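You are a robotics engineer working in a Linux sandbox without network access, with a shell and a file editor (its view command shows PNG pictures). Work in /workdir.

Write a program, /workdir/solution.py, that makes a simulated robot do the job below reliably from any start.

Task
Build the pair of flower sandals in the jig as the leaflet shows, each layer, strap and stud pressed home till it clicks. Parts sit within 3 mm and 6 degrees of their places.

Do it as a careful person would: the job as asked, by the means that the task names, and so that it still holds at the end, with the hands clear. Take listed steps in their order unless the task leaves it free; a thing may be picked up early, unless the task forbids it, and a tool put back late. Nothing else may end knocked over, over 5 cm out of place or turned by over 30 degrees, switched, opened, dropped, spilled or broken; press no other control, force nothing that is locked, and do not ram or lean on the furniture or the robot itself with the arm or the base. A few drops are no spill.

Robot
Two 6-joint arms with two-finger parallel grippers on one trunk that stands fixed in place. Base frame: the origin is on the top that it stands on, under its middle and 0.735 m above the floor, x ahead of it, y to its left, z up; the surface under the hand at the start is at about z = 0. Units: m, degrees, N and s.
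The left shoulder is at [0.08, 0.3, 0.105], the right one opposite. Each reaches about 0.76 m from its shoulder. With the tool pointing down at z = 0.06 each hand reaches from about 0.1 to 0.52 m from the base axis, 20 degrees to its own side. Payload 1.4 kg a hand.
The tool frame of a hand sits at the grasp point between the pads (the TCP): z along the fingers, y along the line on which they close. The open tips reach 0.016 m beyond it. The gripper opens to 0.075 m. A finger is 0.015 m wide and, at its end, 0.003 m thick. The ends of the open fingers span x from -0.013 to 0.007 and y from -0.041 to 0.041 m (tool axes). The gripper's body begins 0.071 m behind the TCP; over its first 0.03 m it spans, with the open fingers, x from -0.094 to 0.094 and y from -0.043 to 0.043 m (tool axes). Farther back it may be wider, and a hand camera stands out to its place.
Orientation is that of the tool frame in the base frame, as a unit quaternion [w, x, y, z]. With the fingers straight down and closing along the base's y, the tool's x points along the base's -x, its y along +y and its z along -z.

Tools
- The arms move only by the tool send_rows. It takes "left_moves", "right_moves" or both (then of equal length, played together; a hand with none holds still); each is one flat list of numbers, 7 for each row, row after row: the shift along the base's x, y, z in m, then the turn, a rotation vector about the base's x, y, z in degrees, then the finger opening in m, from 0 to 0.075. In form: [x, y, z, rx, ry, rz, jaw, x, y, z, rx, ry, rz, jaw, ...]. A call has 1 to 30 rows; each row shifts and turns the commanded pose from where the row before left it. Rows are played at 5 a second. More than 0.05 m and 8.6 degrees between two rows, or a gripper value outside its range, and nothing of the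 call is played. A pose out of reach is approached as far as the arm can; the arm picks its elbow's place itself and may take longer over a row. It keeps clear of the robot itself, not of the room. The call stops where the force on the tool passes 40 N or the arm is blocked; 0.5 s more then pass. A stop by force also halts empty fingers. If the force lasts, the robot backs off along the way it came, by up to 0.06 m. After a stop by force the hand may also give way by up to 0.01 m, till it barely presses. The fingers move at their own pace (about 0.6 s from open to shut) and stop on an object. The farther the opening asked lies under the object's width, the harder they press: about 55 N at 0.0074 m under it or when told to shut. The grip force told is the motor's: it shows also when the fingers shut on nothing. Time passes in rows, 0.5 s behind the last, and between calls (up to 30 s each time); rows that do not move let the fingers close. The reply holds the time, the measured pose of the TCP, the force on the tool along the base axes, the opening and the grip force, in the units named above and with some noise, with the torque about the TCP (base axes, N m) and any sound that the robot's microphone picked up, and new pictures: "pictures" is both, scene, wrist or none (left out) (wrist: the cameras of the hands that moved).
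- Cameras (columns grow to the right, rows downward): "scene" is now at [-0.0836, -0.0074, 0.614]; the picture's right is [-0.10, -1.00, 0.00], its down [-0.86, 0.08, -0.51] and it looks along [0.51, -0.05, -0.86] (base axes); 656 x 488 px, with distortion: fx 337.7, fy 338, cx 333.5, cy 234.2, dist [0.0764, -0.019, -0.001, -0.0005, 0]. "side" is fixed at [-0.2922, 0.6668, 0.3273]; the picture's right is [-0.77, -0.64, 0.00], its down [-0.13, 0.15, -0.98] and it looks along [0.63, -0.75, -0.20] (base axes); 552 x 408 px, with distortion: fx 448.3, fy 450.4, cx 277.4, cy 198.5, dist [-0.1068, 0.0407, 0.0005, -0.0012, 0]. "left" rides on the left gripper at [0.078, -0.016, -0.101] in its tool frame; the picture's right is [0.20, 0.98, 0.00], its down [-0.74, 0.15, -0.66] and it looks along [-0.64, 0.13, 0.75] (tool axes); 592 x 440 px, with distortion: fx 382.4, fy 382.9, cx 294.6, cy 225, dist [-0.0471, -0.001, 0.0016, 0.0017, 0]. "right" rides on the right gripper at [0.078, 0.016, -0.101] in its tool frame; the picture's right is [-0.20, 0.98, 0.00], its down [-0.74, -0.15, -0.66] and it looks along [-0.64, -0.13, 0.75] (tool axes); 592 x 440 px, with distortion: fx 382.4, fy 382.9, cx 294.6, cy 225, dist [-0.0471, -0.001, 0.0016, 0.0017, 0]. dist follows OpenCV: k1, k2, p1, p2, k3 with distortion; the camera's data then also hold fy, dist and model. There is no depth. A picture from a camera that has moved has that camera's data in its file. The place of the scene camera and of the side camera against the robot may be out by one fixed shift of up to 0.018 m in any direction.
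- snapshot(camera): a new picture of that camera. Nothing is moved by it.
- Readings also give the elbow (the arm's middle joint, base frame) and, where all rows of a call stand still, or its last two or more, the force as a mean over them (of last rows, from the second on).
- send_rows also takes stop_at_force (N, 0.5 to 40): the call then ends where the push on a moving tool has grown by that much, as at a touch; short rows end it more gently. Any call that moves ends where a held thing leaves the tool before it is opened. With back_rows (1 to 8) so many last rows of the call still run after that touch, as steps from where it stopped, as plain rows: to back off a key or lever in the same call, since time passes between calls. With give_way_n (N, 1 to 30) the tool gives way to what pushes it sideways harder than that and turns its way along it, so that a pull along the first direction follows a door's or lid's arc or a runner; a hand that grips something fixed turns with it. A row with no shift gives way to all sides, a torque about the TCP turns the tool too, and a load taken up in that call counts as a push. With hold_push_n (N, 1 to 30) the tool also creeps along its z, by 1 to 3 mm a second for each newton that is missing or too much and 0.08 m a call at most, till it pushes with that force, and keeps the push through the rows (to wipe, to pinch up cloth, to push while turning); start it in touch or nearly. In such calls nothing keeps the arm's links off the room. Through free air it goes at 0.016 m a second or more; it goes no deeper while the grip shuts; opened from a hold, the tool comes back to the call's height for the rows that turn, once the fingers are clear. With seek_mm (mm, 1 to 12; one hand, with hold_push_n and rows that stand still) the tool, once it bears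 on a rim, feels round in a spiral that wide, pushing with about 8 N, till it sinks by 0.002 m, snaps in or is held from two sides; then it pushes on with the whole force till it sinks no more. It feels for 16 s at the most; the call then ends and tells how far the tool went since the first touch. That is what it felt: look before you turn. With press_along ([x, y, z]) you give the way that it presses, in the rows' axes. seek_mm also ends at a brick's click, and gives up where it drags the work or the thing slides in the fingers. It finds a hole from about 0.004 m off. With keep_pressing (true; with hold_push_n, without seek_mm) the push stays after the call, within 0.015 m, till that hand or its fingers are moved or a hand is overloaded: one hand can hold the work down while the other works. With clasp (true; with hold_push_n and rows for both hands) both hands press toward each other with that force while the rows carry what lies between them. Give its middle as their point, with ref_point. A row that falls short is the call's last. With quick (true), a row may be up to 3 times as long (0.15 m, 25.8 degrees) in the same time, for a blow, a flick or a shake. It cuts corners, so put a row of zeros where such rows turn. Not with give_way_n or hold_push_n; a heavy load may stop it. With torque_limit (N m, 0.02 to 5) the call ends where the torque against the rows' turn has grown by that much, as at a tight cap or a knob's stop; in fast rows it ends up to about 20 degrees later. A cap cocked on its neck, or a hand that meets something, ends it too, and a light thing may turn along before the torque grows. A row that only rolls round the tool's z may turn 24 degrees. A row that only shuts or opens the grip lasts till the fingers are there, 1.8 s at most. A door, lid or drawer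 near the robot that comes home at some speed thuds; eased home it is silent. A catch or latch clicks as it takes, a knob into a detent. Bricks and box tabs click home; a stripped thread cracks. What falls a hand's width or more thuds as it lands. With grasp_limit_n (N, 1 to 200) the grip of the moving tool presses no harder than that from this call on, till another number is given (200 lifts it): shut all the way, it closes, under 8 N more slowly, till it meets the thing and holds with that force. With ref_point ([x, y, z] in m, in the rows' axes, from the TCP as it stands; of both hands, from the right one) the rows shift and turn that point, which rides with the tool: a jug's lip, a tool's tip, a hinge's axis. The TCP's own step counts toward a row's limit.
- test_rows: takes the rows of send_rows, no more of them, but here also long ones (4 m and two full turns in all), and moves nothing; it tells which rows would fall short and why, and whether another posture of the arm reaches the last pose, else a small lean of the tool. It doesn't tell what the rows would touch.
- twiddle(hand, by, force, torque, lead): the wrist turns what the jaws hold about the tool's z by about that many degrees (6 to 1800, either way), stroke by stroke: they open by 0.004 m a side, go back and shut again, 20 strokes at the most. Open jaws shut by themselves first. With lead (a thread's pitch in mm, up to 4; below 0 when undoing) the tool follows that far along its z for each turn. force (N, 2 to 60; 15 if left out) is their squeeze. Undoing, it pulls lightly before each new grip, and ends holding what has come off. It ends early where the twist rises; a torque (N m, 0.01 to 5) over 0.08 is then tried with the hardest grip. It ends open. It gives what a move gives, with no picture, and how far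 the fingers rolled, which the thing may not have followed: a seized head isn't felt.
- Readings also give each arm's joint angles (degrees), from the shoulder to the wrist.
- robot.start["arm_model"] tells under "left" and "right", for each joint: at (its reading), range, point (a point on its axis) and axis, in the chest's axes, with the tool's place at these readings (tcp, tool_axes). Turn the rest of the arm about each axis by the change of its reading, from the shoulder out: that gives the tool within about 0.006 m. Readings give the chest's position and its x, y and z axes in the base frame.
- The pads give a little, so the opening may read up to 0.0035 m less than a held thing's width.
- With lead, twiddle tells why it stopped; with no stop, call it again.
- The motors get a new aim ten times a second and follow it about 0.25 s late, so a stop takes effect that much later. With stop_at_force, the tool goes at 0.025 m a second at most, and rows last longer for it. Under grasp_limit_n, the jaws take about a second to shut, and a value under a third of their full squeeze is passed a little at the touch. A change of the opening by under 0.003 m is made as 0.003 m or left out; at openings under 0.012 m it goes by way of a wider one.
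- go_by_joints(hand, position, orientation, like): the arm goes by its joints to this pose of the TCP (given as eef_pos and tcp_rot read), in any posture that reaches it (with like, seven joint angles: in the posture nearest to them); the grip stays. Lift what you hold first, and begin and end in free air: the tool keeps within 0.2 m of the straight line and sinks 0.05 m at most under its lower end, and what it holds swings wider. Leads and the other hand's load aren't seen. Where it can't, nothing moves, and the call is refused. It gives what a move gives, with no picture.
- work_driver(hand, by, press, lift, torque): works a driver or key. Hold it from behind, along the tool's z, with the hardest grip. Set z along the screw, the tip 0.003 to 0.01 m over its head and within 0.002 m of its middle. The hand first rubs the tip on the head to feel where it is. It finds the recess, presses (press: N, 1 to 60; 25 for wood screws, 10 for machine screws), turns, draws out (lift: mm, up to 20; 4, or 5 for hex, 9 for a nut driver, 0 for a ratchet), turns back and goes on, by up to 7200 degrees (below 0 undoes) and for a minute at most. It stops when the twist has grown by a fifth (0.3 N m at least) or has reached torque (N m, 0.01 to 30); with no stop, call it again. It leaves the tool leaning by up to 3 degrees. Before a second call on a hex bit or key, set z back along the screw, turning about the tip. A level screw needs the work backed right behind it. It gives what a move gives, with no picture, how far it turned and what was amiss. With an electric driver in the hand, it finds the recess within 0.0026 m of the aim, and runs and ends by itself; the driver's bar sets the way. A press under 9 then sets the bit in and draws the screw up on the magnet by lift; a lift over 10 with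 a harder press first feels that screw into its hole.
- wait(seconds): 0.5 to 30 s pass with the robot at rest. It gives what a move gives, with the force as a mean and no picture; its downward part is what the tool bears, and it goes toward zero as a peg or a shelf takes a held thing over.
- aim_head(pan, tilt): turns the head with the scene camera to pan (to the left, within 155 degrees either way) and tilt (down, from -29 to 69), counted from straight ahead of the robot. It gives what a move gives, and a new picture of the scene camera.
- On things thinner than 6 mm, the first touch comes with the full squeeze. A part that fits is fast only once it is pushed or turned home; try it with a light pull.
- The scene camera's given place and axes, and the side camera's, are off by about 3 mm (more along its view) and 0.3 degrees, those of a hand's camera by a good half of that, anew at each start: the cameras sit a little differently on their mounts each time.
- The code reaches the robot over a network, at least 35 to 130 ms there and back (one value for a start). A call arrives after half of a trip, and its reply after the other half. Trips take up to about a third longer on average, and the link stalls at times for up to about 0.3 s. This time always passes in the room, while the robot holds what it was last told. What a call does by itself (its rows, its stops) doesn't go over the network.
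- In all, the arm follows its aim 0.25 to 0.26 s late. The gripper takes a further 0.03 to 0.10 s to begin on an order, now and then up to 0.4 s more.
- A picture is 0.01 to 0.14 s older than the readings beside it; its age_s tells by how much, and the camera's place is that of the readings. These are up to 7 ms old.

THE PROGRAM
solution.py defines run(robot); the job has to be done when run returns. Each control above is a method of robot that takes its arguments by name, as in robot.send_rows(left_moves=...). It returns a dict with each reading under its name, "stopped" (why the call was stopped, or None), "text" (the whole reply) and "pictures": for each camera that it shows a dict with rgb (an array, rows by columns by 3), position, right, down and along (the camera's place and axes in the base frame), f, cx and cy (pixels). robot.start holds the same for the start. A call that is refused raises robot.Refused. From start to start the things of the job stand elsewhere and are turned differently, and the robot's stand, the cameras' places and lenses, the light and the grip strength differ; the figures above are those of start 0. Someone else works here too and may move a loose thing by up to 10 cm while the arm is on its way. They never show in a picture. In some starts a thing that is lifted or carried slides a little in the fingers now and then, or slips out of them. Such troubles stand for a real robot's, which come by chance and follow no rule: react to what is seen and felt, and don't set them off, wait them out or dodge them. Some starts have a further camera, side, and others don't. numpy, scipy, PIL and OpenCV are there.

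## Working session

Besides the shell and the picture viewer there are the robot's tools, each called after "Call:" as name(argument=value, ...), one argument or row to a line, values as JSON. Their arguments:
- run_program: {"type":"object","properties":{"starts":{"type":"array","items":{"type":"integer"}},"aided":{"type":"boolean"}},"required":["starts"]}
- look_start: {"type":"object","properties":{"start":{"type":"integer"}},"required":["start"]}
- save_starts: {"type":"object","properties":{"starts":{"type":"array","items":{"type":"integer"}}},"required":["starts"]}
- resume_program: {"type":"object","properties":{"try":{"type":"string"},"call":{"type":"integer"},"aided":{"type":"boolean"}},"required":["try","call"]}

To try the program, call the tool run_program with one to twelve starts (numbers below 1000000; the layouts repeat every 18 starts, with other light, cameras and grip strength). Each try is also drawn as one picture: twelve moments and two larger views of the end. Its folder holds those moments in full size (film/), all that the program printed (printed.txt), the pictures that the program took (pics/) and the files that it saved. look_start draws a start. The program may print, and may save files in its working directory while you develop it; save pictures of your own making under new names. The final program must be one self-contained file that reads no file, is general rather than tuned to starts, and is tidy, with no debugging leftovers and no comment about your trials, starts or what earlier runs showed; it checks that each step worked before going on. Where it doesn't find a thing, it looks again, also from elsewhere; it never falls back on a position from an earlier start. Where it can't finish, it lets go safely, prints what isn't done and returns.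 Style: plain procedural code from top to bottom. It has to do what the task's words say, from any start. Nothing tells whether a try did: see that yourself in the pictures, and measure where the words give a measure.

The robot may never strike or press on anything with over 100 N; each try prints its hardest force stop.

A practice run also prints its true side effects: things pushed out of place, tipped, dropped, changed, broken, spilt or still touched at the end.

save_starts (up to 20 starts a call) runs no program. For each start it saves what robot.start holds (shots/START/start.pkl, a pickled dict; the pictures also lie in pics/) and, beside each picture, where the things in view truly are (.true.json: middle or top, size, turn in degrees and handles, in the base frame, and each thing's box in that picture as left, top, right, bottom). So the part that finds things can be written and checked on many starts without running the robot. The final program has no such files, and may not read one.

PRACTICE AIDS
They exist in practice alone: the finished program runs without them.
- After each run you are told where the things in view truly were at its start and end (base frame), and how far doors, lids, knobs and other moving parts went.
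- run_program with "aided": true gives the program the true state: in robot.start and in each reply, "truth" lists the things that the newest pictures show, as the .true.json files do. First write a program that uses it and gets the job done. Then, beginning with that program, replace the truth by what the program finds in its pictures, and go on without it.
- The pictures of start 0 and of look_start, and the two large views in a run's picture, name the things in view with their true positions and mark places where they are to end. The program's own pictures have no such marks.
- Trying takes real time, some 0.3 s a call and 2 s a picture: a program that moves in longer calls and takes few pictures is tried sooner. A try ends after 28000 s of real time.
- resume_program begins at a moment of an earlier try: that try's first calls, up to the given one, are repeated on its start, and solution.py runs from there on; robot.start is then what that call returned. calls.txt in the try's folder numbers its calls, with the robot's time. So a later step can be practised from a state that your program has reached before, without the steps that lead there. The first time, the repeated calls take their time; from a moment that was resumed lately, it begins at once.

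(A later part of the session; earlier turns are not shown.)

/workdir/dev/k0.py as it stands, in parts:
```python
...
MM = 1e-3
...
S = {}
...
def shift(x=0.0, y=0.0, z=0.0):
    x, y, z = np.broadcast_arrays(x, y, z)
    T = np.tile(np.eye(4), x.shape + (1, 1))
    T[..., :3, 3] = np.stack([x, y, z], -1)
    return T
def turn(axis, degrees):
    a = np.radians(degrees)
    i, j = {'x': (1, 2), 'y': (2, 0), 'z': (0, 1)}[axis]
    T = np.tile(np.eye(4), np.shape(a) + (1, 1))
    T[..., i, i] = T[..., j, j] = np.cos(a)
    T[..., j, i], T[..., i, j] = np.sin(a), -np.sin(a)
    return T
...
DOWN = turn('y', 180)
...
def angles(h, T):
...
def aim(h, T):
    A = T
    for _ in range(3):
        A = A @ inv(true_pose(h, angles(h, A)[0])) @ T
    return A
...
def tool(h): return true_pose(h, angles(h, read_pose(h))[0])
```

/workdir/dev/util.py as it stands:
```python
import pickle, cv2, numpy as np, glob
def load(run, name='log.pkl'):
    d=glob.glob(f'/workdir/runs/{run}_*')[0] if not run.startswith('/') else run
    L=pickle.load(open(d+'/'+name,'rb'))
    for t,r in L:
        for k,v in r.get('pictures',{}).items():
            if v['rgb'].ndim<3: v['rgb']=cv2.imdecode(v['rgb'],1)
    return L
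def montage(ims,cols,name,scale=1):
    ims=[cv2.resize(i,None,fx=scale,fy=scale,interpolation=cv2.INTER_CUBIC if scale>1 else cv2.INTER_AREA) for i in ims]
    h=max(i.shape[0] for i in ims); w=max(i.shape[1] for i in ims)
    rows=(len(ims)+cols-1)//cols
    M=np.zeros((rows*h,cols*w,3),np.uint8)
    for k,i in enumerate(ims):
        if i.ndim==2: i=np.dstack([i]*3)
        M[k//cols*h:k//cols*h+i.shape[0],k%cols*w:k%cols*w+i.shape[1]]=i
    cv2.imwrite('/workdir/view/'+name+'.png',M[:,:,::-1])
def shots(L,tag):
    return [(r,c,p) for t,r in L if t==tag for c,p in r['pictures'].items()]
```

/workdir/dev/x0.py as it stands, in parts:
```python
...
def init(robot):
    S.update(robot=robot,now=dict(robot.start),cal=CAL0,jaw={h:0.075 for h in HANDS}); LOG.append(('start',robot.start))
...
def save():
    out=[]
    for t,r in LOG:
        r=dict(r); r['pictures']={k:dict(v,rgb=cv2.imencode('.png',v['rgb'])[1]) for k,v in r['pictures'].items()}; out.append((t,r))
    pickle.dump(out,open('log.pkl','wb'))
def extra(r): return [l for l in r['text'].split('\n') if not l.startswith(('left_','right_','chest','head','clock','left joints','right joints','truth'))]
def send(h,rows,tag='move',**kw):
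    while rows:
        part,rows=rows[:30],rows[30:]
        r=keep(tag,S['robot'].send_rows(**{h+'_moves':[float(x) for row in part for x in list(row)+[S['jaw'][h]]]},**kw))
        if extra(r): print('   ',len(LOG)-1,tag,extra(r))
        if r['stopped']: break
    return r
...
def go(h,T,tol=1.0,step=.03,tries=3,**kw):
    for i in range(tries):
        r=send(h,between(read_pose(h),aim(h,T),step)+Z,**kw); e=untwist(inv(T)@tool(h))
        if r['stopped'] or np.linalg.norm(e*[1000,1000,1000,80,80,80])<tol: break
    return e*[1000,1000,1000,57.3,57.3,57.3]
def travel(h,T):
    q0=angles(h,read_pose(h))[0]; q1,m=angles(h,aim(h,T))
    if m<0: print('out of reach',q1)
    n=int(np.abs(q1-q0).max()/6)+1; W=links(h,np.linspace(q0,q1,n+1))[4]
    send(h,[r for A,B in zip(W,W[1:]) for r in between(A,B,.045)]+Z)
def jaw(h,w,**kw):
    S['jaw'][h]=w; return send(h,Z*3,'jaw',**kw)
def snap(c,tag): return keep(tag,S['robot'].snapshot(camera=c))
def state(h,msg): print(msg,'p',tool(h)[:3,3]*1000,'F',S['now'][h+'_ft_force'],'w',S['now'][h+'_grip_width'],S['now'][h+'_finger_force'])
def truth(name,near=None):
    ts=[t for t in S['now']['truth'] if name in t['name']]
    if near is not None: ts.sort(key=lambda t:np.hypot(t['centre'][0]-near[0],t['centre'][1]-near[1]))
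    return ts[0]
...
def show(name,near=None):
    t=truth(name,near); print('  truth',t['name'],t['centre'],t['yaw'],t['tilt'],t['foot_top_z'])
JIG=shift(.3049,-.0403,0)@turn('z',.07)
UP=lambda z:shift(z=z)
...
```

```bash
cd /workdir/dev; sed -n 118,135p ../runs/006_start0/calls.txt; cat > e7.py <<'E'
def lying(x,y,yaw,half,w,side):
    al=np.degrees(np.arctan(-4/half*side))
    return shift(x*MM,y*MM,w/2*MM*np.cos(np.radians(al)))@turn('z',yaw)@turn('y',90)@turn('z',al)
def grasp(x,z,t,yaw): return shift(x*MM,0,z*MM)@turn('y',t)@turn('z',yaw)@UP(.0155)@DOWN@shift(-.0015)
def pick(h,name,A,w,grip=40):
    jaw(h,w); B=A.copy(); B[2,3]=.10; travel(h,B); go(h,UP(.04)@A); snap(h,'pre '+name); print(go(h,A)); snap(h,'at '+name)
    jaw(h,0,grasp_limit_n=grip); state(h,'shut'); snap(h,'shut '+name); go(h,UP(.04)@A,tries=1); snap(h,'held '+name); show(name,A[:2,3]); go(h,B,tries=1)
def run(robot):
    init(robot); h='right'; seat=JIG@shift(0.0,-.0456,.042); S['jaw'][h]=.07
    try:
        for name,T,w,goal,spot in (('right toe strap',lying(486.1,-408.5,-159.7,26.15,22,-1),.07,seat@shift(.028,-.00028),(.30,-.33)),('right instep strap',lying(443.1,-322.3,165.8,17.87,20,-1),.054,seat@shift(-.015,-.00288),(.30,-.33))):
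            print('==',name); G=grasp(0,0,-43,180); print(angles(h,T@G))
            pick(h,name,T@G,w)
            opts=[shift(*spot,.0075)@turn('z',a)@turn('y',4) for a in range(0,360,10)]
            P=max(opts,key=lambda P:min(angles(h,aim(h,P@G))[1],angles(h,aim(h,UP(.08)@P@G))[1])); print(angles(h,P@G))
            travel(h,UP(.08)@P@G); go(h,UP(.02)@P@G); snap(h,'over '+name); show(name); go(h,P@G); state(h,'down'); snap(h,'down '+name); show(name)
            jaw(h,w); snap(h,'open '+name); show(name); go(h,UP(.06)@P@G,tries=1); snap(h,'left '+name); show(name)
            t=truth(name); P=shift(t['centre'][0],t['centre'][1],.006)@turn('z',t['yaw'])
            G=max([grasp(0,1.5,0,a) for a in (0,180)],key=lambda G:angles(h,P@G)[1])
            pick(h,name,P@G,w); G=grasp(0,1.5,0,0)
            A=goal@G; travel(h,UP(.06)@A); go(h,UP(.025)@A); snap(h,'over '+name); print(go(h,UP(.009)@A,tol=.6)); snap(h,'over '+name); show(name)
            print('goal z',A[2,3]*1000)
            send(h,[np.array([0,0,-.002,0,0,0])]*8,stop_at_force=6); state(h,'touch')
            for f in (4,8,14,20):
                send(h,Z*8,hold_push_n=f); state(h,'push %d'%f)
            snap(h,'pressed '+name); show(name); jaw(h,w); go(h,UP(.05)@tool(h),tries=1); snap(h,'after '+name); show(name)
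    finally: save()
E
cat k0.py x0.py e7.py > ../solution.py
```

```text
118 134.3 s send_rows
119 136.5 s send_rows
120 138.7 s send_rows
121 140.9 s send_rows
122 140.9 s snapshot
123 142.3 s send_rows
124 143.5 s send_rows
125 143.6 s snapshot
126 145.8 s send_rows
127 151.5 s send_rows
128 152.9 s send_rows
129 154.6 s send_rows
130 154.6 s snapshot
131 156.0 s send_rows
132 157.4 s send_rows
133 158.6 s send_rows
134 159.6 s send_rows
135 161.2 s send_rows
```

Call:
resume_program(
  try="006",
  call=125,
  aided=true,
)

```text
refused: try: one of 002_start0, 003_start0, 004_start0, 005_start0, 006_start0
```

Call:
resume_program(
  try="006_start0",
  call=125,
  aided=true,
)

```text
start 0: the program ran to its end; ended at 257 s after 100 calls; force stops 0; side effects: none; picture: runs/007_start0/film.png
truly, at the start (base frame, m): left tread sole middle [0.18, 0.13, 0.007], turned -180.0 degrees; heel cushion middle [0.146, -0.003, 0.007], turned -145.0 degrees; strap flower middle [0.577, 0.236, 0.003], turned 67.0 degrees; right tread sole middle [0.204, -0.21, 0.007], turned -7.0 degrees; heel cushion middle [0.357, 0.096, 0.007], turned 61.0 degrees; strap flower middle [0.405, 0.212, 0.003], turned 99.0 degrees; left midsole middle [0.465, 0.13, 0.009], turned 0.0 degrees; left footbed middle [0.235, 0.268, 0.016], turned -19.0 degrees; left toe strap middle [0.373, 0.307, 0.011], turned 91.0 degrees; left instep strap middle [0.518, 0.215, 0.011], turned -86.0 degrees; flower stud middle [0.45, 0.035, 0.006], turned -87.0 degrees; right midsole middle [0.43, -0.213, 0.009], turned 5.0 degrees; right footbed middle [0.234, -0.342, 0.016], turned -11.0 degrees; right toe strap middle [0.468, -0.413, 0.011], turned 120.0 degrees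; right instep strap middle [0.426, -0.317, 0.011], turned 80.0 degrees; flower stud middle [0.435, -0.089, 0.006], turned 95.0 degrees
truly, at the end (base frame, m): left tread sole middle [0.18, 0.13, 0.007], turned -180.0 degrees; heel cushion middle [0.255, -0.085, 0.036], turned -176.0 degrees; strap flower middle [0.577, 0.236, 0.003], turned 67.0 degrees; right tread sole middle [0.304, -0.087, 0.021], turned -1.0 degrees; heel cushion middle [0.357, 0.096, 0.007], turned 61.0 degrees; strap flower middle [0.405, 0.212, 0.003], turned 99.0 degrees; left midsole middle [0.465, 0.13, 0.009], turned 0.0 degrees; left footbed middle [0.235, 0.268, 0.016], turned -19.0 degrees; left toe strap middle [0.373, 0.307, 0.011], turned 91.0 degrees; left instep strap middle [0.518, 0.215, 0.011], turned -86.0 degrees; flower stud middle [0.45, 0.035, 0.006], turned -87.0 degrees; right midsole middle [0.304, -0.087, 0.031], turned -1.0 degrees; right footbed middle [0.304, -0.086, 0.039], turned -2.0 degrees; right toe strap middle [0.434, -0.385, 0.011], turned 51.0 degrees; right instep strap middle [0.396, -0.349, 0.018], turned -132.0 degrees; flower stud middle [0.435, -0.089, 0.006], turned 95.0 degrees
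ne']
[ 37.2  91.  -47.8 -42.   -3.2 142. ]
    80 jaw ['hardest press of base, trunk or arm so far: 55 N', 'stops so far: 16']
shut p [ 304.3 -314.8   70.8] F [-0.7, 0.1, -0.5] w 0.0 0.1
    82 move ['the right forearm leant on something, up to 26 N', 'hardest press of base, trunk or arm so far: 55 N', 'stops so far: 17', 'stopped in row 3 (right hand): the arm was blocked; the commanded pose is now the measured one']
  truth right instep strap [0.396, -0.349, 0.018] -132.0 125 [-0.011, 0.047]
    84 move ['the right forearm leant on something, up to 24 N', 'hardest press of base, trunk or arm so far: 55 N', 'stops so far: 18', 'stopped in row 3 (right hand): the arm was blocked; the commanded pose is now the measured one']
    85 move ['hardest press of base, trunk or arm so far: 55 N', 'stops so far: 18']
    86 move ['hardest press of base, trunk or arm so far: 55 N', 'stops so far: 18']
    87 move ['hardest press of base, trunk or arm so far: 55 N', 'stops so far: 18']
    89 move ['hardest press of base, trunk or arm so far: 55 N', 'stops so far: 18']
    90 move ['hardest press of base, trunk or arm so far: 55 N', 'stops so far: 18']
[ 0.1 -0.3  0.4 -0.1  0.1  0.1]
  truth right instep strap [0.396, -0.349, 0.018] -132.0 125 [-0.011, 0.047]
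goal z 59.00000000000001
    92 move ['hardest press of base, trunk or arm so far: 55 N', 'stops so far: 18', "stopped in row 7 (right hand): the force on the tool changed by as much as was asked; the commanded pose now lies on the row's line, as far along as the tool got"]
touch p [291.5 -89.   58.7] F [-1.9, -1.9, -0.1] w 0.0 0.0
    93 move ['hardest press of base, trunk or arm so far: 55 N', 'stops so far: 18']
push 4 p [291.6 -89.1  57.9] F [-0.1, 0.0, 3.2] w 0.0 0.0
    94 move ['hardest press of base, trunk or arm so far: 55 N', 'stops so far: 18']
push 8 p [291.5 -89.   57.4] F [2.2, 1.0, 9.3] w 0.0 0.0
    95 move ['hardest press of base, trunk or arm so far: 55 N', 'stops so far: 18']
push 14 p [290.8 -88.4  56.5] F [0.4, -1.6, 14.3] w 0.0 0.2
    96 move ['hardest press of base, trunk or arm so far: 55 N', 'stops so far: 18']
push 20 p [290.4 -88.2  56. ] F [0.5, -2.1, 19.6] w 0.0 0.1
  truth right instep strap [0.396, -0.349, 0.018] -132.0 125 [-0.011, 0.047]
    98 jaw ['hardest press of base, trunk or arm so far: 55 N', 'stops so far: 18']
    99 move ['hardest press of base, trunk or arm so far: 55 N', 'stops so far: 18']
  truth right instep strap [0.396, -0.349, 0.018] -132.0 125 [-0.011, 0.047]
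```

```bash
cd /workdir; cut -c1-220 runs/007_start0/printed.txt | head -60
```

```text
== right toe strap
(array([-20.7,  14.2, 123.4,  -0.2, -23.7, -35.4]), np.float64(51.628977213302974))
[ 0.2 -0.8  0.   0.1  0.1  0.1]
shut p [ 476.1 -410.8   22.3] F [-0.3, 0.2, -0.7] w 0.0543 32.1
  truth right toe strap [0.469, -0.414, 0.05] 118.0 91 [0.031, 0.069]
(array([-45.2,   1.7, 146. ,  36.5, -38.8,  83.3]), np.float64(28.97281763323798))
    15 move ['the right forearm leant on something, up to 36 N', 'hardest press of base, trunk or arm so far: 32 N', 'stops so far: 1', 'stopped in row 19 (right hand): the arm was blocked (forearm on something outside);
    16 move ['the right forearm leant on something, up to 34 N', 'hardest press of base, trunk or arm so far: 32 N', 'stops so far: 2', 'stopped in row 5 (right hand): the arm was blocked (forearm on something outside); 
  truth right toe strap [0.373, -0.349, 0.083] -90.0 65 [0.046, 0.12]
    18 move ['the right forearm leant on something, up to 37 N', 'hardest press of base, trunk or arm so far: 32 N', 'stops so far: 3', 'stopped in row 4 (right hand): the arm was blocked (forearm on something outside); 
down p [ 385.4 -362.5   85.3] F [1.4, 5.6, 1.5] w 0.0543 32.3
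  truth right toe strap [0.38, -0.346, 0.083] -96.0 62 [0.045, 0.121]
    20 jaw ['the right forearm leant on something, up to 13 N', 'hardest press of base, trunk or arm so far: 32 N', 'stops so far: 3']
  truth right toe strap [0.421, -0.377, 0.011] 55.0 91 [-0.007, 0.03]
    22 move ['the right forearm leant on something, up to 35 N', 'hardest press of base, trunk or arm so far: 32 N', 'stops so far: 4', 'stopped in row 4 (right hand): the arm was blocked (forearm on something outside); 
  truth right toe strap [0.421, -0.377, 0.011] 55.0 91 [-0.007, 0.03]
    24 jaw ['the right forearm leant on something, up to 9 N', 'hardest press of base, trunk or arm so far: 32 N', 'stops so far: 4']
    25 move ['the right forearm leant on something, up to 29 N', 'hardest press of base, trunk or arm so far: 32 N', 'stops so far: 5', 'stopped in row 2 (right hand): the arm was blocked; the commanded pose is now the m
    26 move ['the right forearm leant on something, up to 18 N', 'hardest press of base, trunk or arm so far: 32 N', 'stops so far: 6', 'stopped in row 2 (right hand): the arm was blocked; the commanded pose is now the m
    28 move ['the right forearm leant on something, up to 12 N', 'hardest press of base, trunk or arm so far: 32 N', 'stops so far: 7', 'stopped in row 2 (right hand): the arm was blocked; the commanded pose is now the m
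[  7.4  48.9 -62.1 -21.6 -38.8 111. ]
    30 jaw ['hardest press of base, trunk or arm so far: 32 N', 'stops so far: 7']
shut p [ 376.9 -354.3   84.8] F [-1.5, 0.7, -0.6] w 0.0 42.6
    32 move ['the right forearm leant on something, up to 18 N', 'hardest press of base, trunk or arm so far: 32 N', 'stops so far: 8', 'stopped in row 3 (right hand): the arm was blocked; the commanded pose is now the m
  truth right toe strap [0.421, -0.377, 0.011] 55.0 91 [-0.007, 0.03]
    34 move ['the right forearm leant on something, up to 10 N', 'hardest press of base, trunk or arm so far: 32 N', 'stops so far: 9', 'stopped in row 2 (right hand): the arm was blocked; the commanded pose is now the m
    35 move ['hardest press of base, trunk or arm so far: 32 N', 'stops so far: 9']
    36 move ['hardest press of base, trunk or arm so far: 32 N', 'stops so far: 9']
    37 move ['hardest press of base, trunk or arm so far: 32 N', 'stops so far: 9']
    38 move ['hardest press of base, trunk or arm so far: 32 N', 'stops so far: 9']
    40 move ['hardest press of base, trunk or arm so far: 32 N', 'stops so far: 9']
    41 move ['hardest press of base, trunk or arm so far: 32 N', 'stops so far: 9']
    42 move ['hardest press of base, trunk or arm so far: 32 N', 'stops so far: 9']
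[-0.9 -0.   1.7 -0.2 -0.4  0.3]
  truth right toe strap [0.421, -0.377, 0.011] 55.0 91 [-0.007, 0.03]
goal z 59.00000000000001
    44 move ['hardest press of base, trunk or arm so far: 32 N', 'stops so far: 9', "stopped in row 8 (right hand): the force on the tool changed by as much as was asked; the commanded pose now lies on the row's line, as
touch p [335.4 -85.6  58.4] F [-1.4, -1.0, -0.8] w 0.0 42.7
    45 move ['hardest press of base, trunk or arm so far: 32 N', 'stops so far: 9']
push 4 p [335.3 -85.2  57.2] F [-0.7, -1.5, 5.6] w 0.0 42.5
    46 move ['hardest press of base, trunk or arm so far: 32 N', 'stops so far: 9']
push 8 p [335.1 -85.1  57.2] F [-0.6, -1.1, 6.5] w 0.0 42.1
    47 move ['hardest press of base, trunk or arm so far: 32 N', 'stops so far: 9']
push 14 p [334.8 -85.   56.5] F [3.7, 1.1, 15.8] w 0.0 42.5
    48 move ['hardest press of base, trunk or arm so far: 32 N', 'stops so far: 9']
push 20 p [334.6 -85.3  55.5] F [2.6, -1.4, 22.3] w 0.0 42.0
  truth right toe strap [0.421, -0.377, 0.011] 55.0 91 [-0.007, 0.03]
    50 jaw ['hardest press of base, trunk or arm so far: 32 N', 'stops so far: 9']
    51 move ['hardest press of base, trunk or arm so far: 32 N', 'stops so far: 9']
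  truth right toe strap [0.421, -0.377, 0.011] 55.0 91 [-0.007, 0.03]
== right instep strap
(array([  7. ,   4.8, 135.8,  -3.9,  23.8,   6.1]), np.float64(39.24052659202218))
    53 jaw ['hardest press of base, trunk or arm so far: 32 N', 'stops so far: 9']
    54 move ['hardest press of base, trunk or arm so far: 32 N', 'stops so far: 9']
    55 move ['hardest press of base, trunk or arm so far: 32 N', 'stops so far: 9']
    56 move ['hardest press of base, trunk or arm so far: 32 N', 'stops so far: 9']
    58 move ['hardest press of base, trunk or arm so far: 32 N', 'stops so far: 9']
[ 0.3 -0.2  0.1 -0.2 -0.2  0.1]
    60 jaw ['hardest press of base, trunk or arm so far: 32 N', 'stops so far: 9']
shut p [ 433.6 -317.2   20.8] F [-0.8, -0.6, -0.1] w 0.0378 32.5
```

```bash
cd /workdir/dev; python3 - <<'E'
s=open('e7.py').read()
s=s.replace("P=max(opts,key=lambda P:min(angles(h,aim(h,P@G))[1],angles(h,aim(h,UP(.08)@P@G))[1]))","P=max(opts,key=lambda P:min(angles(h,aim(h,P@G))[1],angles(h,aim(h,UP(.08)@P@G))[1],angles(h,P@G)[0][0]+20))")
open('e7.py','w').write(s)
s=open('x0.py').read()
s=s.replace("'right joints','truth'))","'right joints','truth','hardest','stops so'))")
open('x0.py','w').write(s)
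E
cat k0.py x0.py e7.py > ../solution.py
```

```text
(no output)
```

Call:
resume_program(
  try="006_start0",
  call=125,
  aided=true,
)

```text
start 0: the program ran to its end; ended at 284 s after 111 calls; force stops 0; side effects: none; picture: runs/008_start0/film.png
truly, at the start (base frame, m): left tread sole middle [0.18, 0.13, 0.007], turned -180.0 degrees; heel cushion middle [0.146, -0.003, 0.007], turned -145.0 degrees; strap flower middle [0.577, 0.236, 0.003], turned 67.0 degrees; right tread sole middle [0.204, -0.21, 0.007], turned -7.0 degrees; heel cushion middle [0.357, 0.096, 0.007], turned 61.0 degrees; strap flower middle [0.405, 0.212, 0.003], turned 99.0 degrees; left midsole middle [0.465, 0.13, 0.009], turned 0.0 degrees; left footbed middle [0.235, 0.268, 0.016], turned -19.0 degrees; left toe strap middle [0.373, 0.307, 0.011], turned 91.0 degrees; left instep strap middle [0.518, 0.215, 0.011], turned -86.0 degrees; flower stud middle [0.45, 0.035, 0.006], turned -87.0 degrees; right midsole middle [0.43, -0.213, 0.009], turned 5.0 degrees; right footbed middle [0.234, -0.342, 0.016], turned -11.0 degrees; right toe strap middle [0.468, -0.413, 0.011], turned 120.0 degrees; right instep strap middle [0.426, -0.317, 0.011], turned 80.0 degrees; flower stud middle [0.435, -0.089, 0.006], turned 95.0 degrees
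truly, at the end (base frame, m): left tread sole middle [0.18, 0.13, 0.007], turned -180.0 degrees; heel cushion middle [0.255, -0.085, 0.036], turned -175.0 degrees; strap flower middle [0.577, 0.236, 0.003], turned 67.0 degrees; right tread sole middle [0.304, -0.087, 0.021], turned -1.0 degrees; heel cushion middle [0.357, 0.096, 0.007], turned 61.0 degrees; strap flower middle [0.405, 0.212, 0.003], turned 99.0 degrees; left midsole middle [0.465, 0.13, 0.009], turned 0.0 degrees; left footbed middle [0.235, 0.268, 0.016], turned -19.0 degrees; left toe strap middle [0.373, 0.307, 0.011], turned 91.0 degrees; left instep strap middle [0.518, 0.215, 0.011], turned -86.0 degrees; flower stud middle [0.45, 0.035, 0.006], turned -87.0 degrees; right midsole middle [0.304, -0.087, 0.031], turned -1.0 degrees; right footbed middle [0.304, -0.086, 0.039], turned -2.0 degrees; right toe strap middle [0.33, -0.093, 0.059], turned 3.0 degrees; right instep strap middle [0.289, -0.088, 0.059], turned 177.0 degrees; flower stud middle [0.435, -0.089, 0.006], turned 95.0 degrees
F [1.9, -0.2, 6.0] w 0.0123 36.9
  truth right toe strap [0.279, -0.294, 0.053] -57.0 132 [0.017, 0.09]
[-0.   0.  -0.2 -0.1  0.2 -0. ]
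  truth right toe strap [0.333, -0.093, 0.061] 0.0 131 [0.025, 0.098]
goal z 59.00000000000001
    48 move ["stopped in row 4 (right hand): the force on the tool changed by as much as was asked; the commanded pose now lies on the row's line, as far along as the tool got"]
touch p [334.2 -86.8  65.9] F [-2.1, -1.6, -0.4] w 0.0123 36.5
push 4 p [334.4 -86.5  65. ] F [0.3, -0.4, 5.4] w 0.0123 37.1
push 8 p [333.  -85.1  64.6] F [-1.3, -1.2, 8.6] w 0.0123 37.1
push 14 p [332.2 -84.9  63.8] F [1.6, 0.2, 16.4] w 0.0123 36.4
push 20 p [331.6 -85.   62.9] F [3.1, 0.9, 22.3] w 0.0123 37.0
  truth right toe strap [0.33, -0.092, 0.059] 0.0 131 [0.022, 0.095]
  truth right toe strap [0.33, -0.094, 0.059] 4.0 130 [0.022, 0.095]
== right instep strap
(array([  7. ,   4.8, 135.8,  -3.9,  23.8,   6.1]), np.float64(39.24052659202218))
[ 0.7 -0.1  0.1  0.1 -0.  -0.5]
shut p [ 435.6 -316.6   20.4] F [-1.7, 0.2, -0.5] w 0.0378 32.3
  truth right instep strap [0.426, -0.316, 0.049] 74.0 89 [0.032, 0.067]
(array([ 30.4,   5.9, 141.6,  40.8,  38.2, -76.7]), np.float64(33.437630567444074))
  truth right instep strap [0.3, -0.329, 0.045] 109.0 4 [0.021, 0.069]
down p [ 296.1 -320.    18.5] F [0.1, 0.3, 0.8] w 0.0378 32.1
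  truth right instep strap [0.3, -0.329, 0.026] 109.0 4 [0.002, 0.05]
  truth right instep strap [0.296, -0.328, 0.023] 108.0 0 [0.0, 0.046]
  truth right instep strap [0.296, -0.328, 0.023] 108.0 0 [0.0, 0.046]
[-0.1  0.4  0.4  0.1  0.3  0.2]
shut p [ 296.7 -329.8   22.7] F [-0.9, 0.0, 0.5] w 0.0376 32.6
  truth right instep strap [0.296, -0.328, 0.061] 108.0 0 [0.038, 0.084]
[ 0.3 -0.   0.1  0.  -0.2 -0. ]
  truth right instep strap [0.291, -0.089, 0.068] -180.0 0 [0.046, 0.091]
goal z 59.00000000000001
    103 move ["stopped in row 5 (right hand): the force on the tool changed by as much as was asked; the commanded pose now lies on the row's line, as far along as the tool got"]
touch p [290.7 -88.7  64.6] F [-0.4, -0.9, 0.5] w 0.0376 32.3
push 4 p [291.1 -88.9  63.7] F [-0.5, 0.2, 7.5] w 0.0376 33.0
push 8 p [290.6 -88.8  63.5] F [2.6, 1.4, 11.9] w 0.0376 32.8
push 14 p [289.7 -88.9  62.5] F [-0.1, 1.1, 7.5] w 0.0376 32.9
push 20 p [288.6 -88.2  56.5] F [2.7, 1.3, 20.9] w 0.0376 32.5
  truth right instep strap [0.288, -0.088, 0.059] 180.0 0 [0.036, 0.082]
  truth right instep strap [0.289, -0.088, 0.059] 177.0 0 [0.036, 0.082]
```

```bash
cd /workdir; cut -c1-220 runs/008_start0/printed.txt | head -20; cd dev; python3 - <<'E'
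from util import *
L=load('008')
ims=[p['rgb'] for t,r in L if 'toe' in t for c,p in r['pictures'].items()]
print([t for t,r in L if 'toe' in t])
montage(ims[:12],4,'a',0.7)
ims=[p['rgb'] for t,r in L if 'instep' in t for c,p in r['pictures'].items()]
montage(ims[-12:],4,'b',0.7)
E
```

```text
== right toe strap
(array([-20.7,  14.2, 123.4,  -0.2, -23.7, -35.4]), np.float64(51.628977213302974))
[ 0.4  0.3  0.6 -0.3 -0.  -0.2]
shut p [ 475.8 -410.    21.6] F [-1.4, -0.2, 1.3] w 0.0543 33.0
  truth right toe strap [0.469, -0.414, 0.052] 119.0 91 [0.033, 0.071]
(array([ 30.4,   5.9, 141.6,  40.8,  38.2, -76.7]), np.float64(33.437630567444074))
  truth right toe strap [0.302, -0.329, 0.046] 108.0 5 [0.021, 0.072]
down p [ 297.9 -324.6   25.3] F [0.7, 5.2, 14.9] w 0.0543 32.6
  truth right toe strap [0.301, -0.334, 0.037] 109.0 2 [0.012, 0.061]
  truth right toe strap [0.288, -0.29, 0.016] -57.0 130 [-0.02, 0.053]
  truth right toe strap [0.288, -0.29, 0.016] -57.0 130 [-0.02, 0.053]
[ 0.6 -0.1  0.6 -0.  -0.1 -0. ]
shut p [ 290.9 -289.8   23.5] F [1.9, -0.2, 6.0] w 0.0123 36.9
  truth right toe strap [0.279, -0.294, 0.053] -57.0 132 [0.017, 0.09]
[-0.   0.  -0.2 -0.1  0.2 -0. ]
  truth right toe strap [0.333, -0.093, 0.061] 0.0 131 [0.025, 0.098]
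goal z 59.00000000000001
    48 move ["stopped in row 4 (right hand): the force on the tool changed by as much as was asked; the commanded pose now lies on the row's line, as far along as the tool got"]
touch p [334.2 -86.8  65.9] F [-2.1, -1.6, -0.4] w 0.0123 36.5
push 4 p [334.4 -86.5  65. ] F [0.3, -0.4, 5.4] w 0.0123 37.1
['pre right toe strap', 'at right toe strap', 'shut right toe strap', 'held right toe strap', 'over right toe strap', 'down right toe strap', 'open right toe strap', 'left right toe strap', 'pre right toe strap', 'at right toe strap', 'shut right toe strap', 'held right toe strap', 'over right toe strap', 'over right toe strap', 'pressed right toe strap', 'after right toe strap']
```

View /workdir/view/a.png

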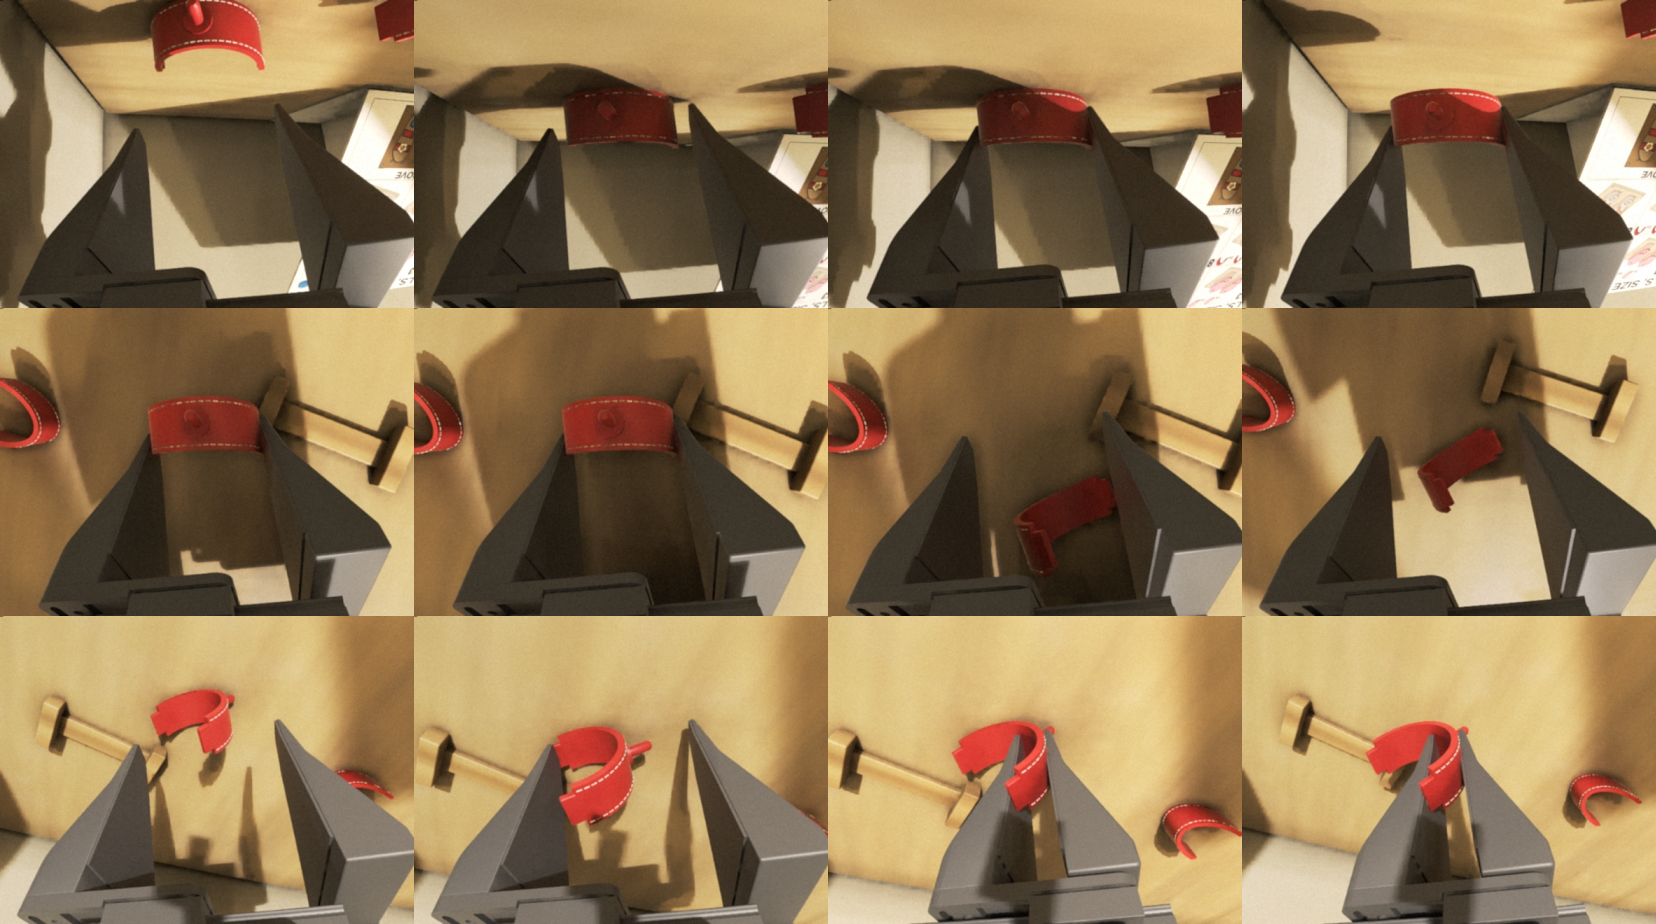

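View /workdir/view/b.png

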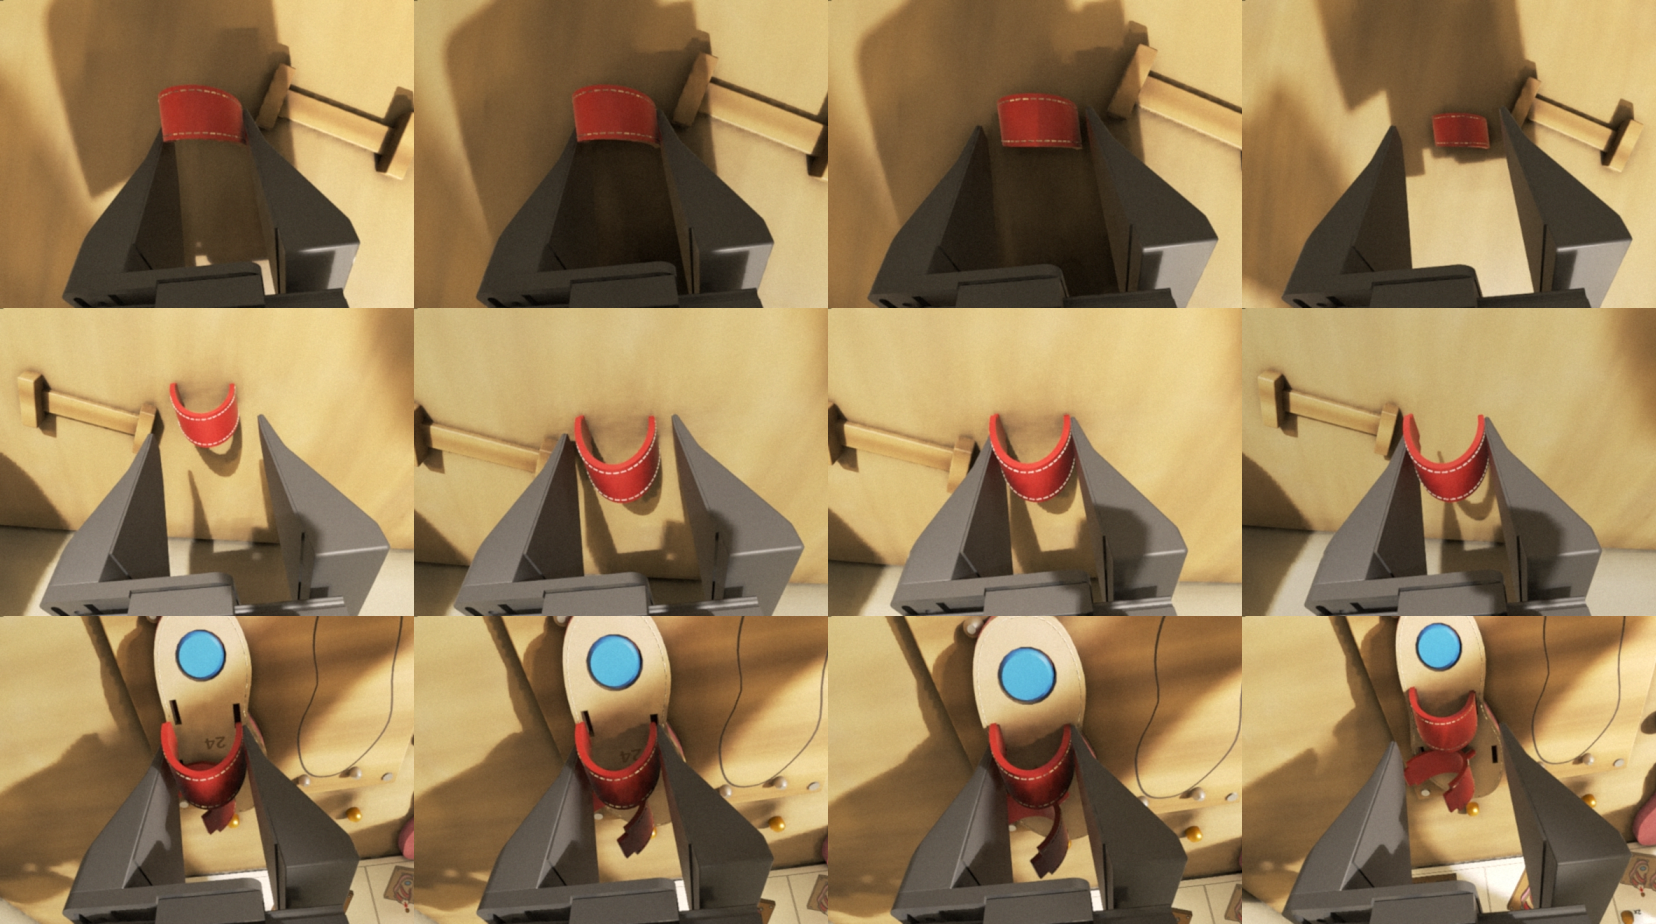

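```bash
cd /workdir/dev; cat > e8.py <<'E'
def lying(x,y,yaw,half,w,side):
    al=np.degrees(np.arctan(-4/half*side))
    return shift(x*MM,y*MM,w/2*MM*np.cos(np.radians(al)))@turn('z',yaw)@turn('y',90)@turn('z',al)
def grasp(x,z,t,yaw): return shift(x*MM,0,z*MM)@turn('y',t)@turn('z',yaw)@UP(.0155)@DOWN@shift(-.0015)
def pick(h,name,A,w,grip=40):
    jaw(h,w); B=A.copy(); B[2,3]=.10; travel(h,B); go(h,UP(.04)@A); snap(h,'pre '+name); print(go(h,A)); snap(h,'at '+name)
    jaw(h,0,grasp_limit_n=grip); state(h,'shut'); snap(h,'shut '+name); go(h,UP(.04)@A,tries=1); snap(h,'held '+name); show(name,A[:2,3]); go(h,B,tries=1)
def insert(h,name,A,w,hover,forces=(4,8,12,16,20,24)):
    travel(h,UP(.05)@A); go(h,UP(.025)@A); snap(h,'over '+name); print(go(h,UP(hover)@A,tol=.6)); snap(h,'over '+name); show(name,A[:2,3])
    print('goal z',A[2,3]*1000)
    send(h,[np.array([0,0,-.002,0,0,0])]*int(hover*500+3),stop_at_force=6); state(h,'touch'); snap(h,'touch '+name); show(name,A[:2,3])
    if tool(h)[2,3]>A[2,3]+.004: send(h,Z*8,hold_push_n=10,seek_mm=3); state(h,'seek'); show(name,A[:2,3])
    for f in forces:
        r=send(h,Z*8,hold_push_n=f); state(h,'push %d'%f)
        if r.get('heard'): break
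    snap(h,'pressed '+name); show(name,A[:2,3]); jaw(h,w); go(h,UP(.05)@tool(h),tries=1); snap(h,'after '+name); show(name,A[:2,3])
def run(robot):
    init(robot); h='right'; seat=JIG@shift(-.0005,-.0456,.042); S['jaw'][h]=.07
    try:
        for name,T,w,goal,spot in (('right toe strap',lying(486.1,-408.5,-159.7,26.15,22,-1),.07,seat@shift(.028,-.00028),(.34,-.27)),('right instep strap',lying(443.1,-322.3,165.8,17.87,20,-1),.054,seat@shift(-.015,-.00288),(.34,-.27))):
            print('==',name); G=grasp(0,0,-43,180)
            pick(h,name,T@G,w)
            opts=[shift(*spot,.0075)@turn('z',a)@turn('y',3) for a in range(0,360,10)]
            P=max(opts,key=lambda P:min(angles(h,aim(h,P@G))[1],angles(h,aim(h,UP(.08)@P@G))[1],angles(h,P@G)[0][0]+20)); print(angles(h,P@G))
            travel(h,UP(.08)@P@G); go(h,UP(.02)@P@G); snap(h,'over '+name); show(name); go(h,P@G); state(h,'down'); snap(h,'down '+name); show(name)
            jaw(h,w); snap(h,'open '+name); show(name); go(h,UP(.06)@P@G,tries=1); snap(h,'left '+name); show(name)
            t=truth(name); P=shift(t['centre'][0],t['centre'][1],.006)@turn('z',t['yaw'])
            G=max([grasp(0,5,0,a) for a in (0,180)],key=lambda G:angles(h,P@G)[1])
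            pick(h,name,P@G,w,200); G=grasp(0,5,0,0)
            insert(h,name,goal@G,w,.009)
        travel(h,shift(.35,-.3,.12)@DOWN)
        h='left'; name='strap flower'; t=truth(name,(.405,.212)); print('==',name)
        G=grasp(0,1,0,0); pick(h,name,shift(t['centre'][0],t['centre'][1],0)@turn('z',t['yaw']+18-144)@G,.045)
        insert(h,name,seat@shift(.028,-.00028,.0295)@turn('z',-50)@G,.045,.016)
        travel(h,shift(.35,.3,.12)@DOWN)
        h='right'; name='stud'; t=truth(name,(.435,-.089)); print('==',name)
        G=grasp(0,2,0,0); pick(h,name,shift(t['centre'][0],t['centre'][1],0)@G,.03)
        insert(h,name,seat@shift(.028,-.00028,.0355)@G,.03,.010)
    finally: save()
E
cat k0.py x0.py e8.py > ../solution.py
```

```text
(no output)
```

Call:
resume_program(
  try="006_start0",
  call=125,
  aided=true,
)

```text
start 0: the program ran to its end; ended at 409 s after 187 calls; force stops 0; side effects: none; picture: runs/009_start0/film.png
truly, at the start (base frame, m): left tread sole middle [0.18, 0.13, 0.007], turned -180.0 degrees; heel cushion middle [0.146, -0.003, 0.007], turned -145.0 degrees; strap flower middle [0.577, 0.236, 0.003], turned 67.0 degrees; right tread sole middle [0.204, -0.21, 0.007], turned -7.0 degrees; heel cushion middle [0.357, 0.096, 0.007], turned 61.0 degrees; strap flower middle [0.405, 0.212, 0.003], turned 99.0 degrees; left midsole middle [0.465, 0.13, 0.009], turned 0.0 degrees; left footbed middle [0.235, 0.268, 0.016], turned -19.0 degrees; left toe strap middle [0.373, 0.307, 0.011], turned 91.0 degrees; left instep strap middle [0.518, 0.215, 0.011], turned -86.0 degrees; flower stud middle [0.45, 0.035, 0.006], turned -87.0 degrees; right midsole middle [0.43, -0.213, 0.009], turned 5.0 degrees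; right footbed middle [0.234, -0.342, 0.016], turned -11.0 degrees; right toe strap middle [0.468, -0.413, 0.011], turned 120.0 degrees; right instep strap middle [0.426, -0.317, 0.011], turned 80.0 degrees; flower stud middle [0.435, -0.089, 0.006], turned 95.0 degrees
truly, at the end (base frame, m): left tread sole middle [0.18, 0.13, 0.007], turned -180.0 degrees; heel cushion middle [0.255, -0.085, 0.036], turned -175.0 degrees; strap flower middle [0.577, 0.236, 0.003], turned 67.0 degrees; right tread sole middle [0.304, -0.086, 0.021], turned 0.0 degrees; heel cushion middle [0.357, 0.096, 0.007], turned 61.0 degrees; strap flower middle [0.396, 0.087, 0.003], turned 90.0 degrees; left midsole middle [0.468, 0.137, 0.009], turned -5.0 degrees; left footbed middle [0.235, 0.268, 0.016], turned -19.0 degrees; left toe strap middle [0.373, 0.307, 0.011], turned 91.0 degrees; left instep strap middle [0.518, 0.215, 0.011], turned -86.0 degrees; flower stud middle [0.45, 0.035, 0.006], turned -87.0 degrees; right midsole middle [0.304, -0.086, 0.031], turned 0.0 degrees; right footbed middle [0.304, -0.086, 0.039], turned -1.0 degrees; right toe strap middle [0.331, -0.086, 0.061], turned 178.0 degrees; right instep strap middle [0.289, -0.088, 0.059], turned 179.0 degrees; flower stud middle [0.331, -0.086, 0.085], turned 94.0 degrees
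0.02 m and 1.0 degrees)']
    138 move ['left hand out of reach, approached as far as the arm can: row 1 (row 1: joint 4 at its end (1 is at the shoulder); short by 0.025 m and 1.0 degrees)']
    139 move ['left hand out of reach, approached as far as the arm can: row 1 (row 1: joint 4 at its end (1 is at the shoulder); short by 0.025 m and 1.0 degrees)']
    140 move ['left hand out of reach, approached as far as the arm can: row 1 (row 1: joint 4 at its end (1 is at the shoulder); short by 0.02 m and 1.0 degrees)']
[ 87.2 159.6  -7.   -0.3  -2.2 -13.3]
  truth strap flower [0.399, 0.084, 0.097] 90.0 1 [0.094, 0.101]
goal z 88.00000000000001
    142 move ["stopped in row 3 (left hand): the force on the tool changed by as much as was asked; the commanded pose now lies on the row's line, as far along as the tool got"]
touch p [399.5  82.  106.7] F [1.0, -0.5, -0.4] w 0.0289 32.9
  truth strap flower [0.399, 0.083, 0.093] 90.0 1 [0.089, 0.096]
seek p [396.8  78.1  28.1] F [1.1, -0.8, 0.2] w 0.0289 33.1
  truth strap flower [0.396, 0.08, 0.014] 90.0 2 [0.011, 0.018]
push 4 p [395.5  81.6  19.9] F [0.5, 1.3, 1.8] w 0.0289 33.3
push 8 p [395.1  83.8  16.1] F [0.8, 2.4, 8.3] w 0.029 33.9
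push 12 p [394.8  83.9  15.3] F [2.3, 1.4, 13.4] w 0.029 33.6
push 16 p [394.6  83.9  15.1] F [3.9, 0.4, 17.2] w 0.029 32.9
push 20 p [394.8  83.9  14.7] F [3.8, 1.4, 19.6] w 0.029 33.2
push 24 p [394.   84.3  13.9] F [3.3, 0.9, 24.6] w 0.029 33.8
  truth strap flower [0.395, 0.087, 0.003] 90.0 2 [0.0, 0.007]
  truth strap flower [0.396, 0.087, 0.003] 90.0 0 [0.0, 0.006]
== stud
[ 0.2  0.3  0.6  0.   0.  -0.2]
shut p [436.5 -88.1  17.1] F [-0.6, 0.1, 1.0] w 0.0129 33.7
  truth flower stud [0.433, -0.09, 0.044] 95.0 0 [0.038, 0.051]
[ 0.3  0.2  0.2  0.   0.1 -0. ]
  truth flower stud [0.333, -0.086, 0.094] 95.0 0 [0.088, 0.101]
goal z 95.0
    179 move ["stopped in row 7 (right hand): the force on the tool changed by as much as was asked; the commanded pose now lies on the row's line, as far along as the tool got"]
touch p [331.3 -86.5  96.7] F [0.1, -0.2, 0.2] w 0.0129 32.8
  truth flower stud [0.331, -0.087, 0.087] 95.0 0 [0.08, 0.093]
push 4 p [331.7 -86.5  95.8] F [1.2, 0.7, 6.2] w 0.0129 33.0
push 8 p [330.9 -86.4  94.9] F [1.3, -0.1, 10.4] w 0.0129 33.2
    183 move ['heard: snap']
push 12 p [330.8 -86.4  93.6] F [-0.3, -1.5, 11.0] w 0.0129 33.3
  truth flower stud [0.331, -0.086, 0.085] 95.0 0 [0.079, 0.091]
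  truth flower stud [0.331, -0.086, 0.085] 94.0 0 [0.079, 0.092]
```

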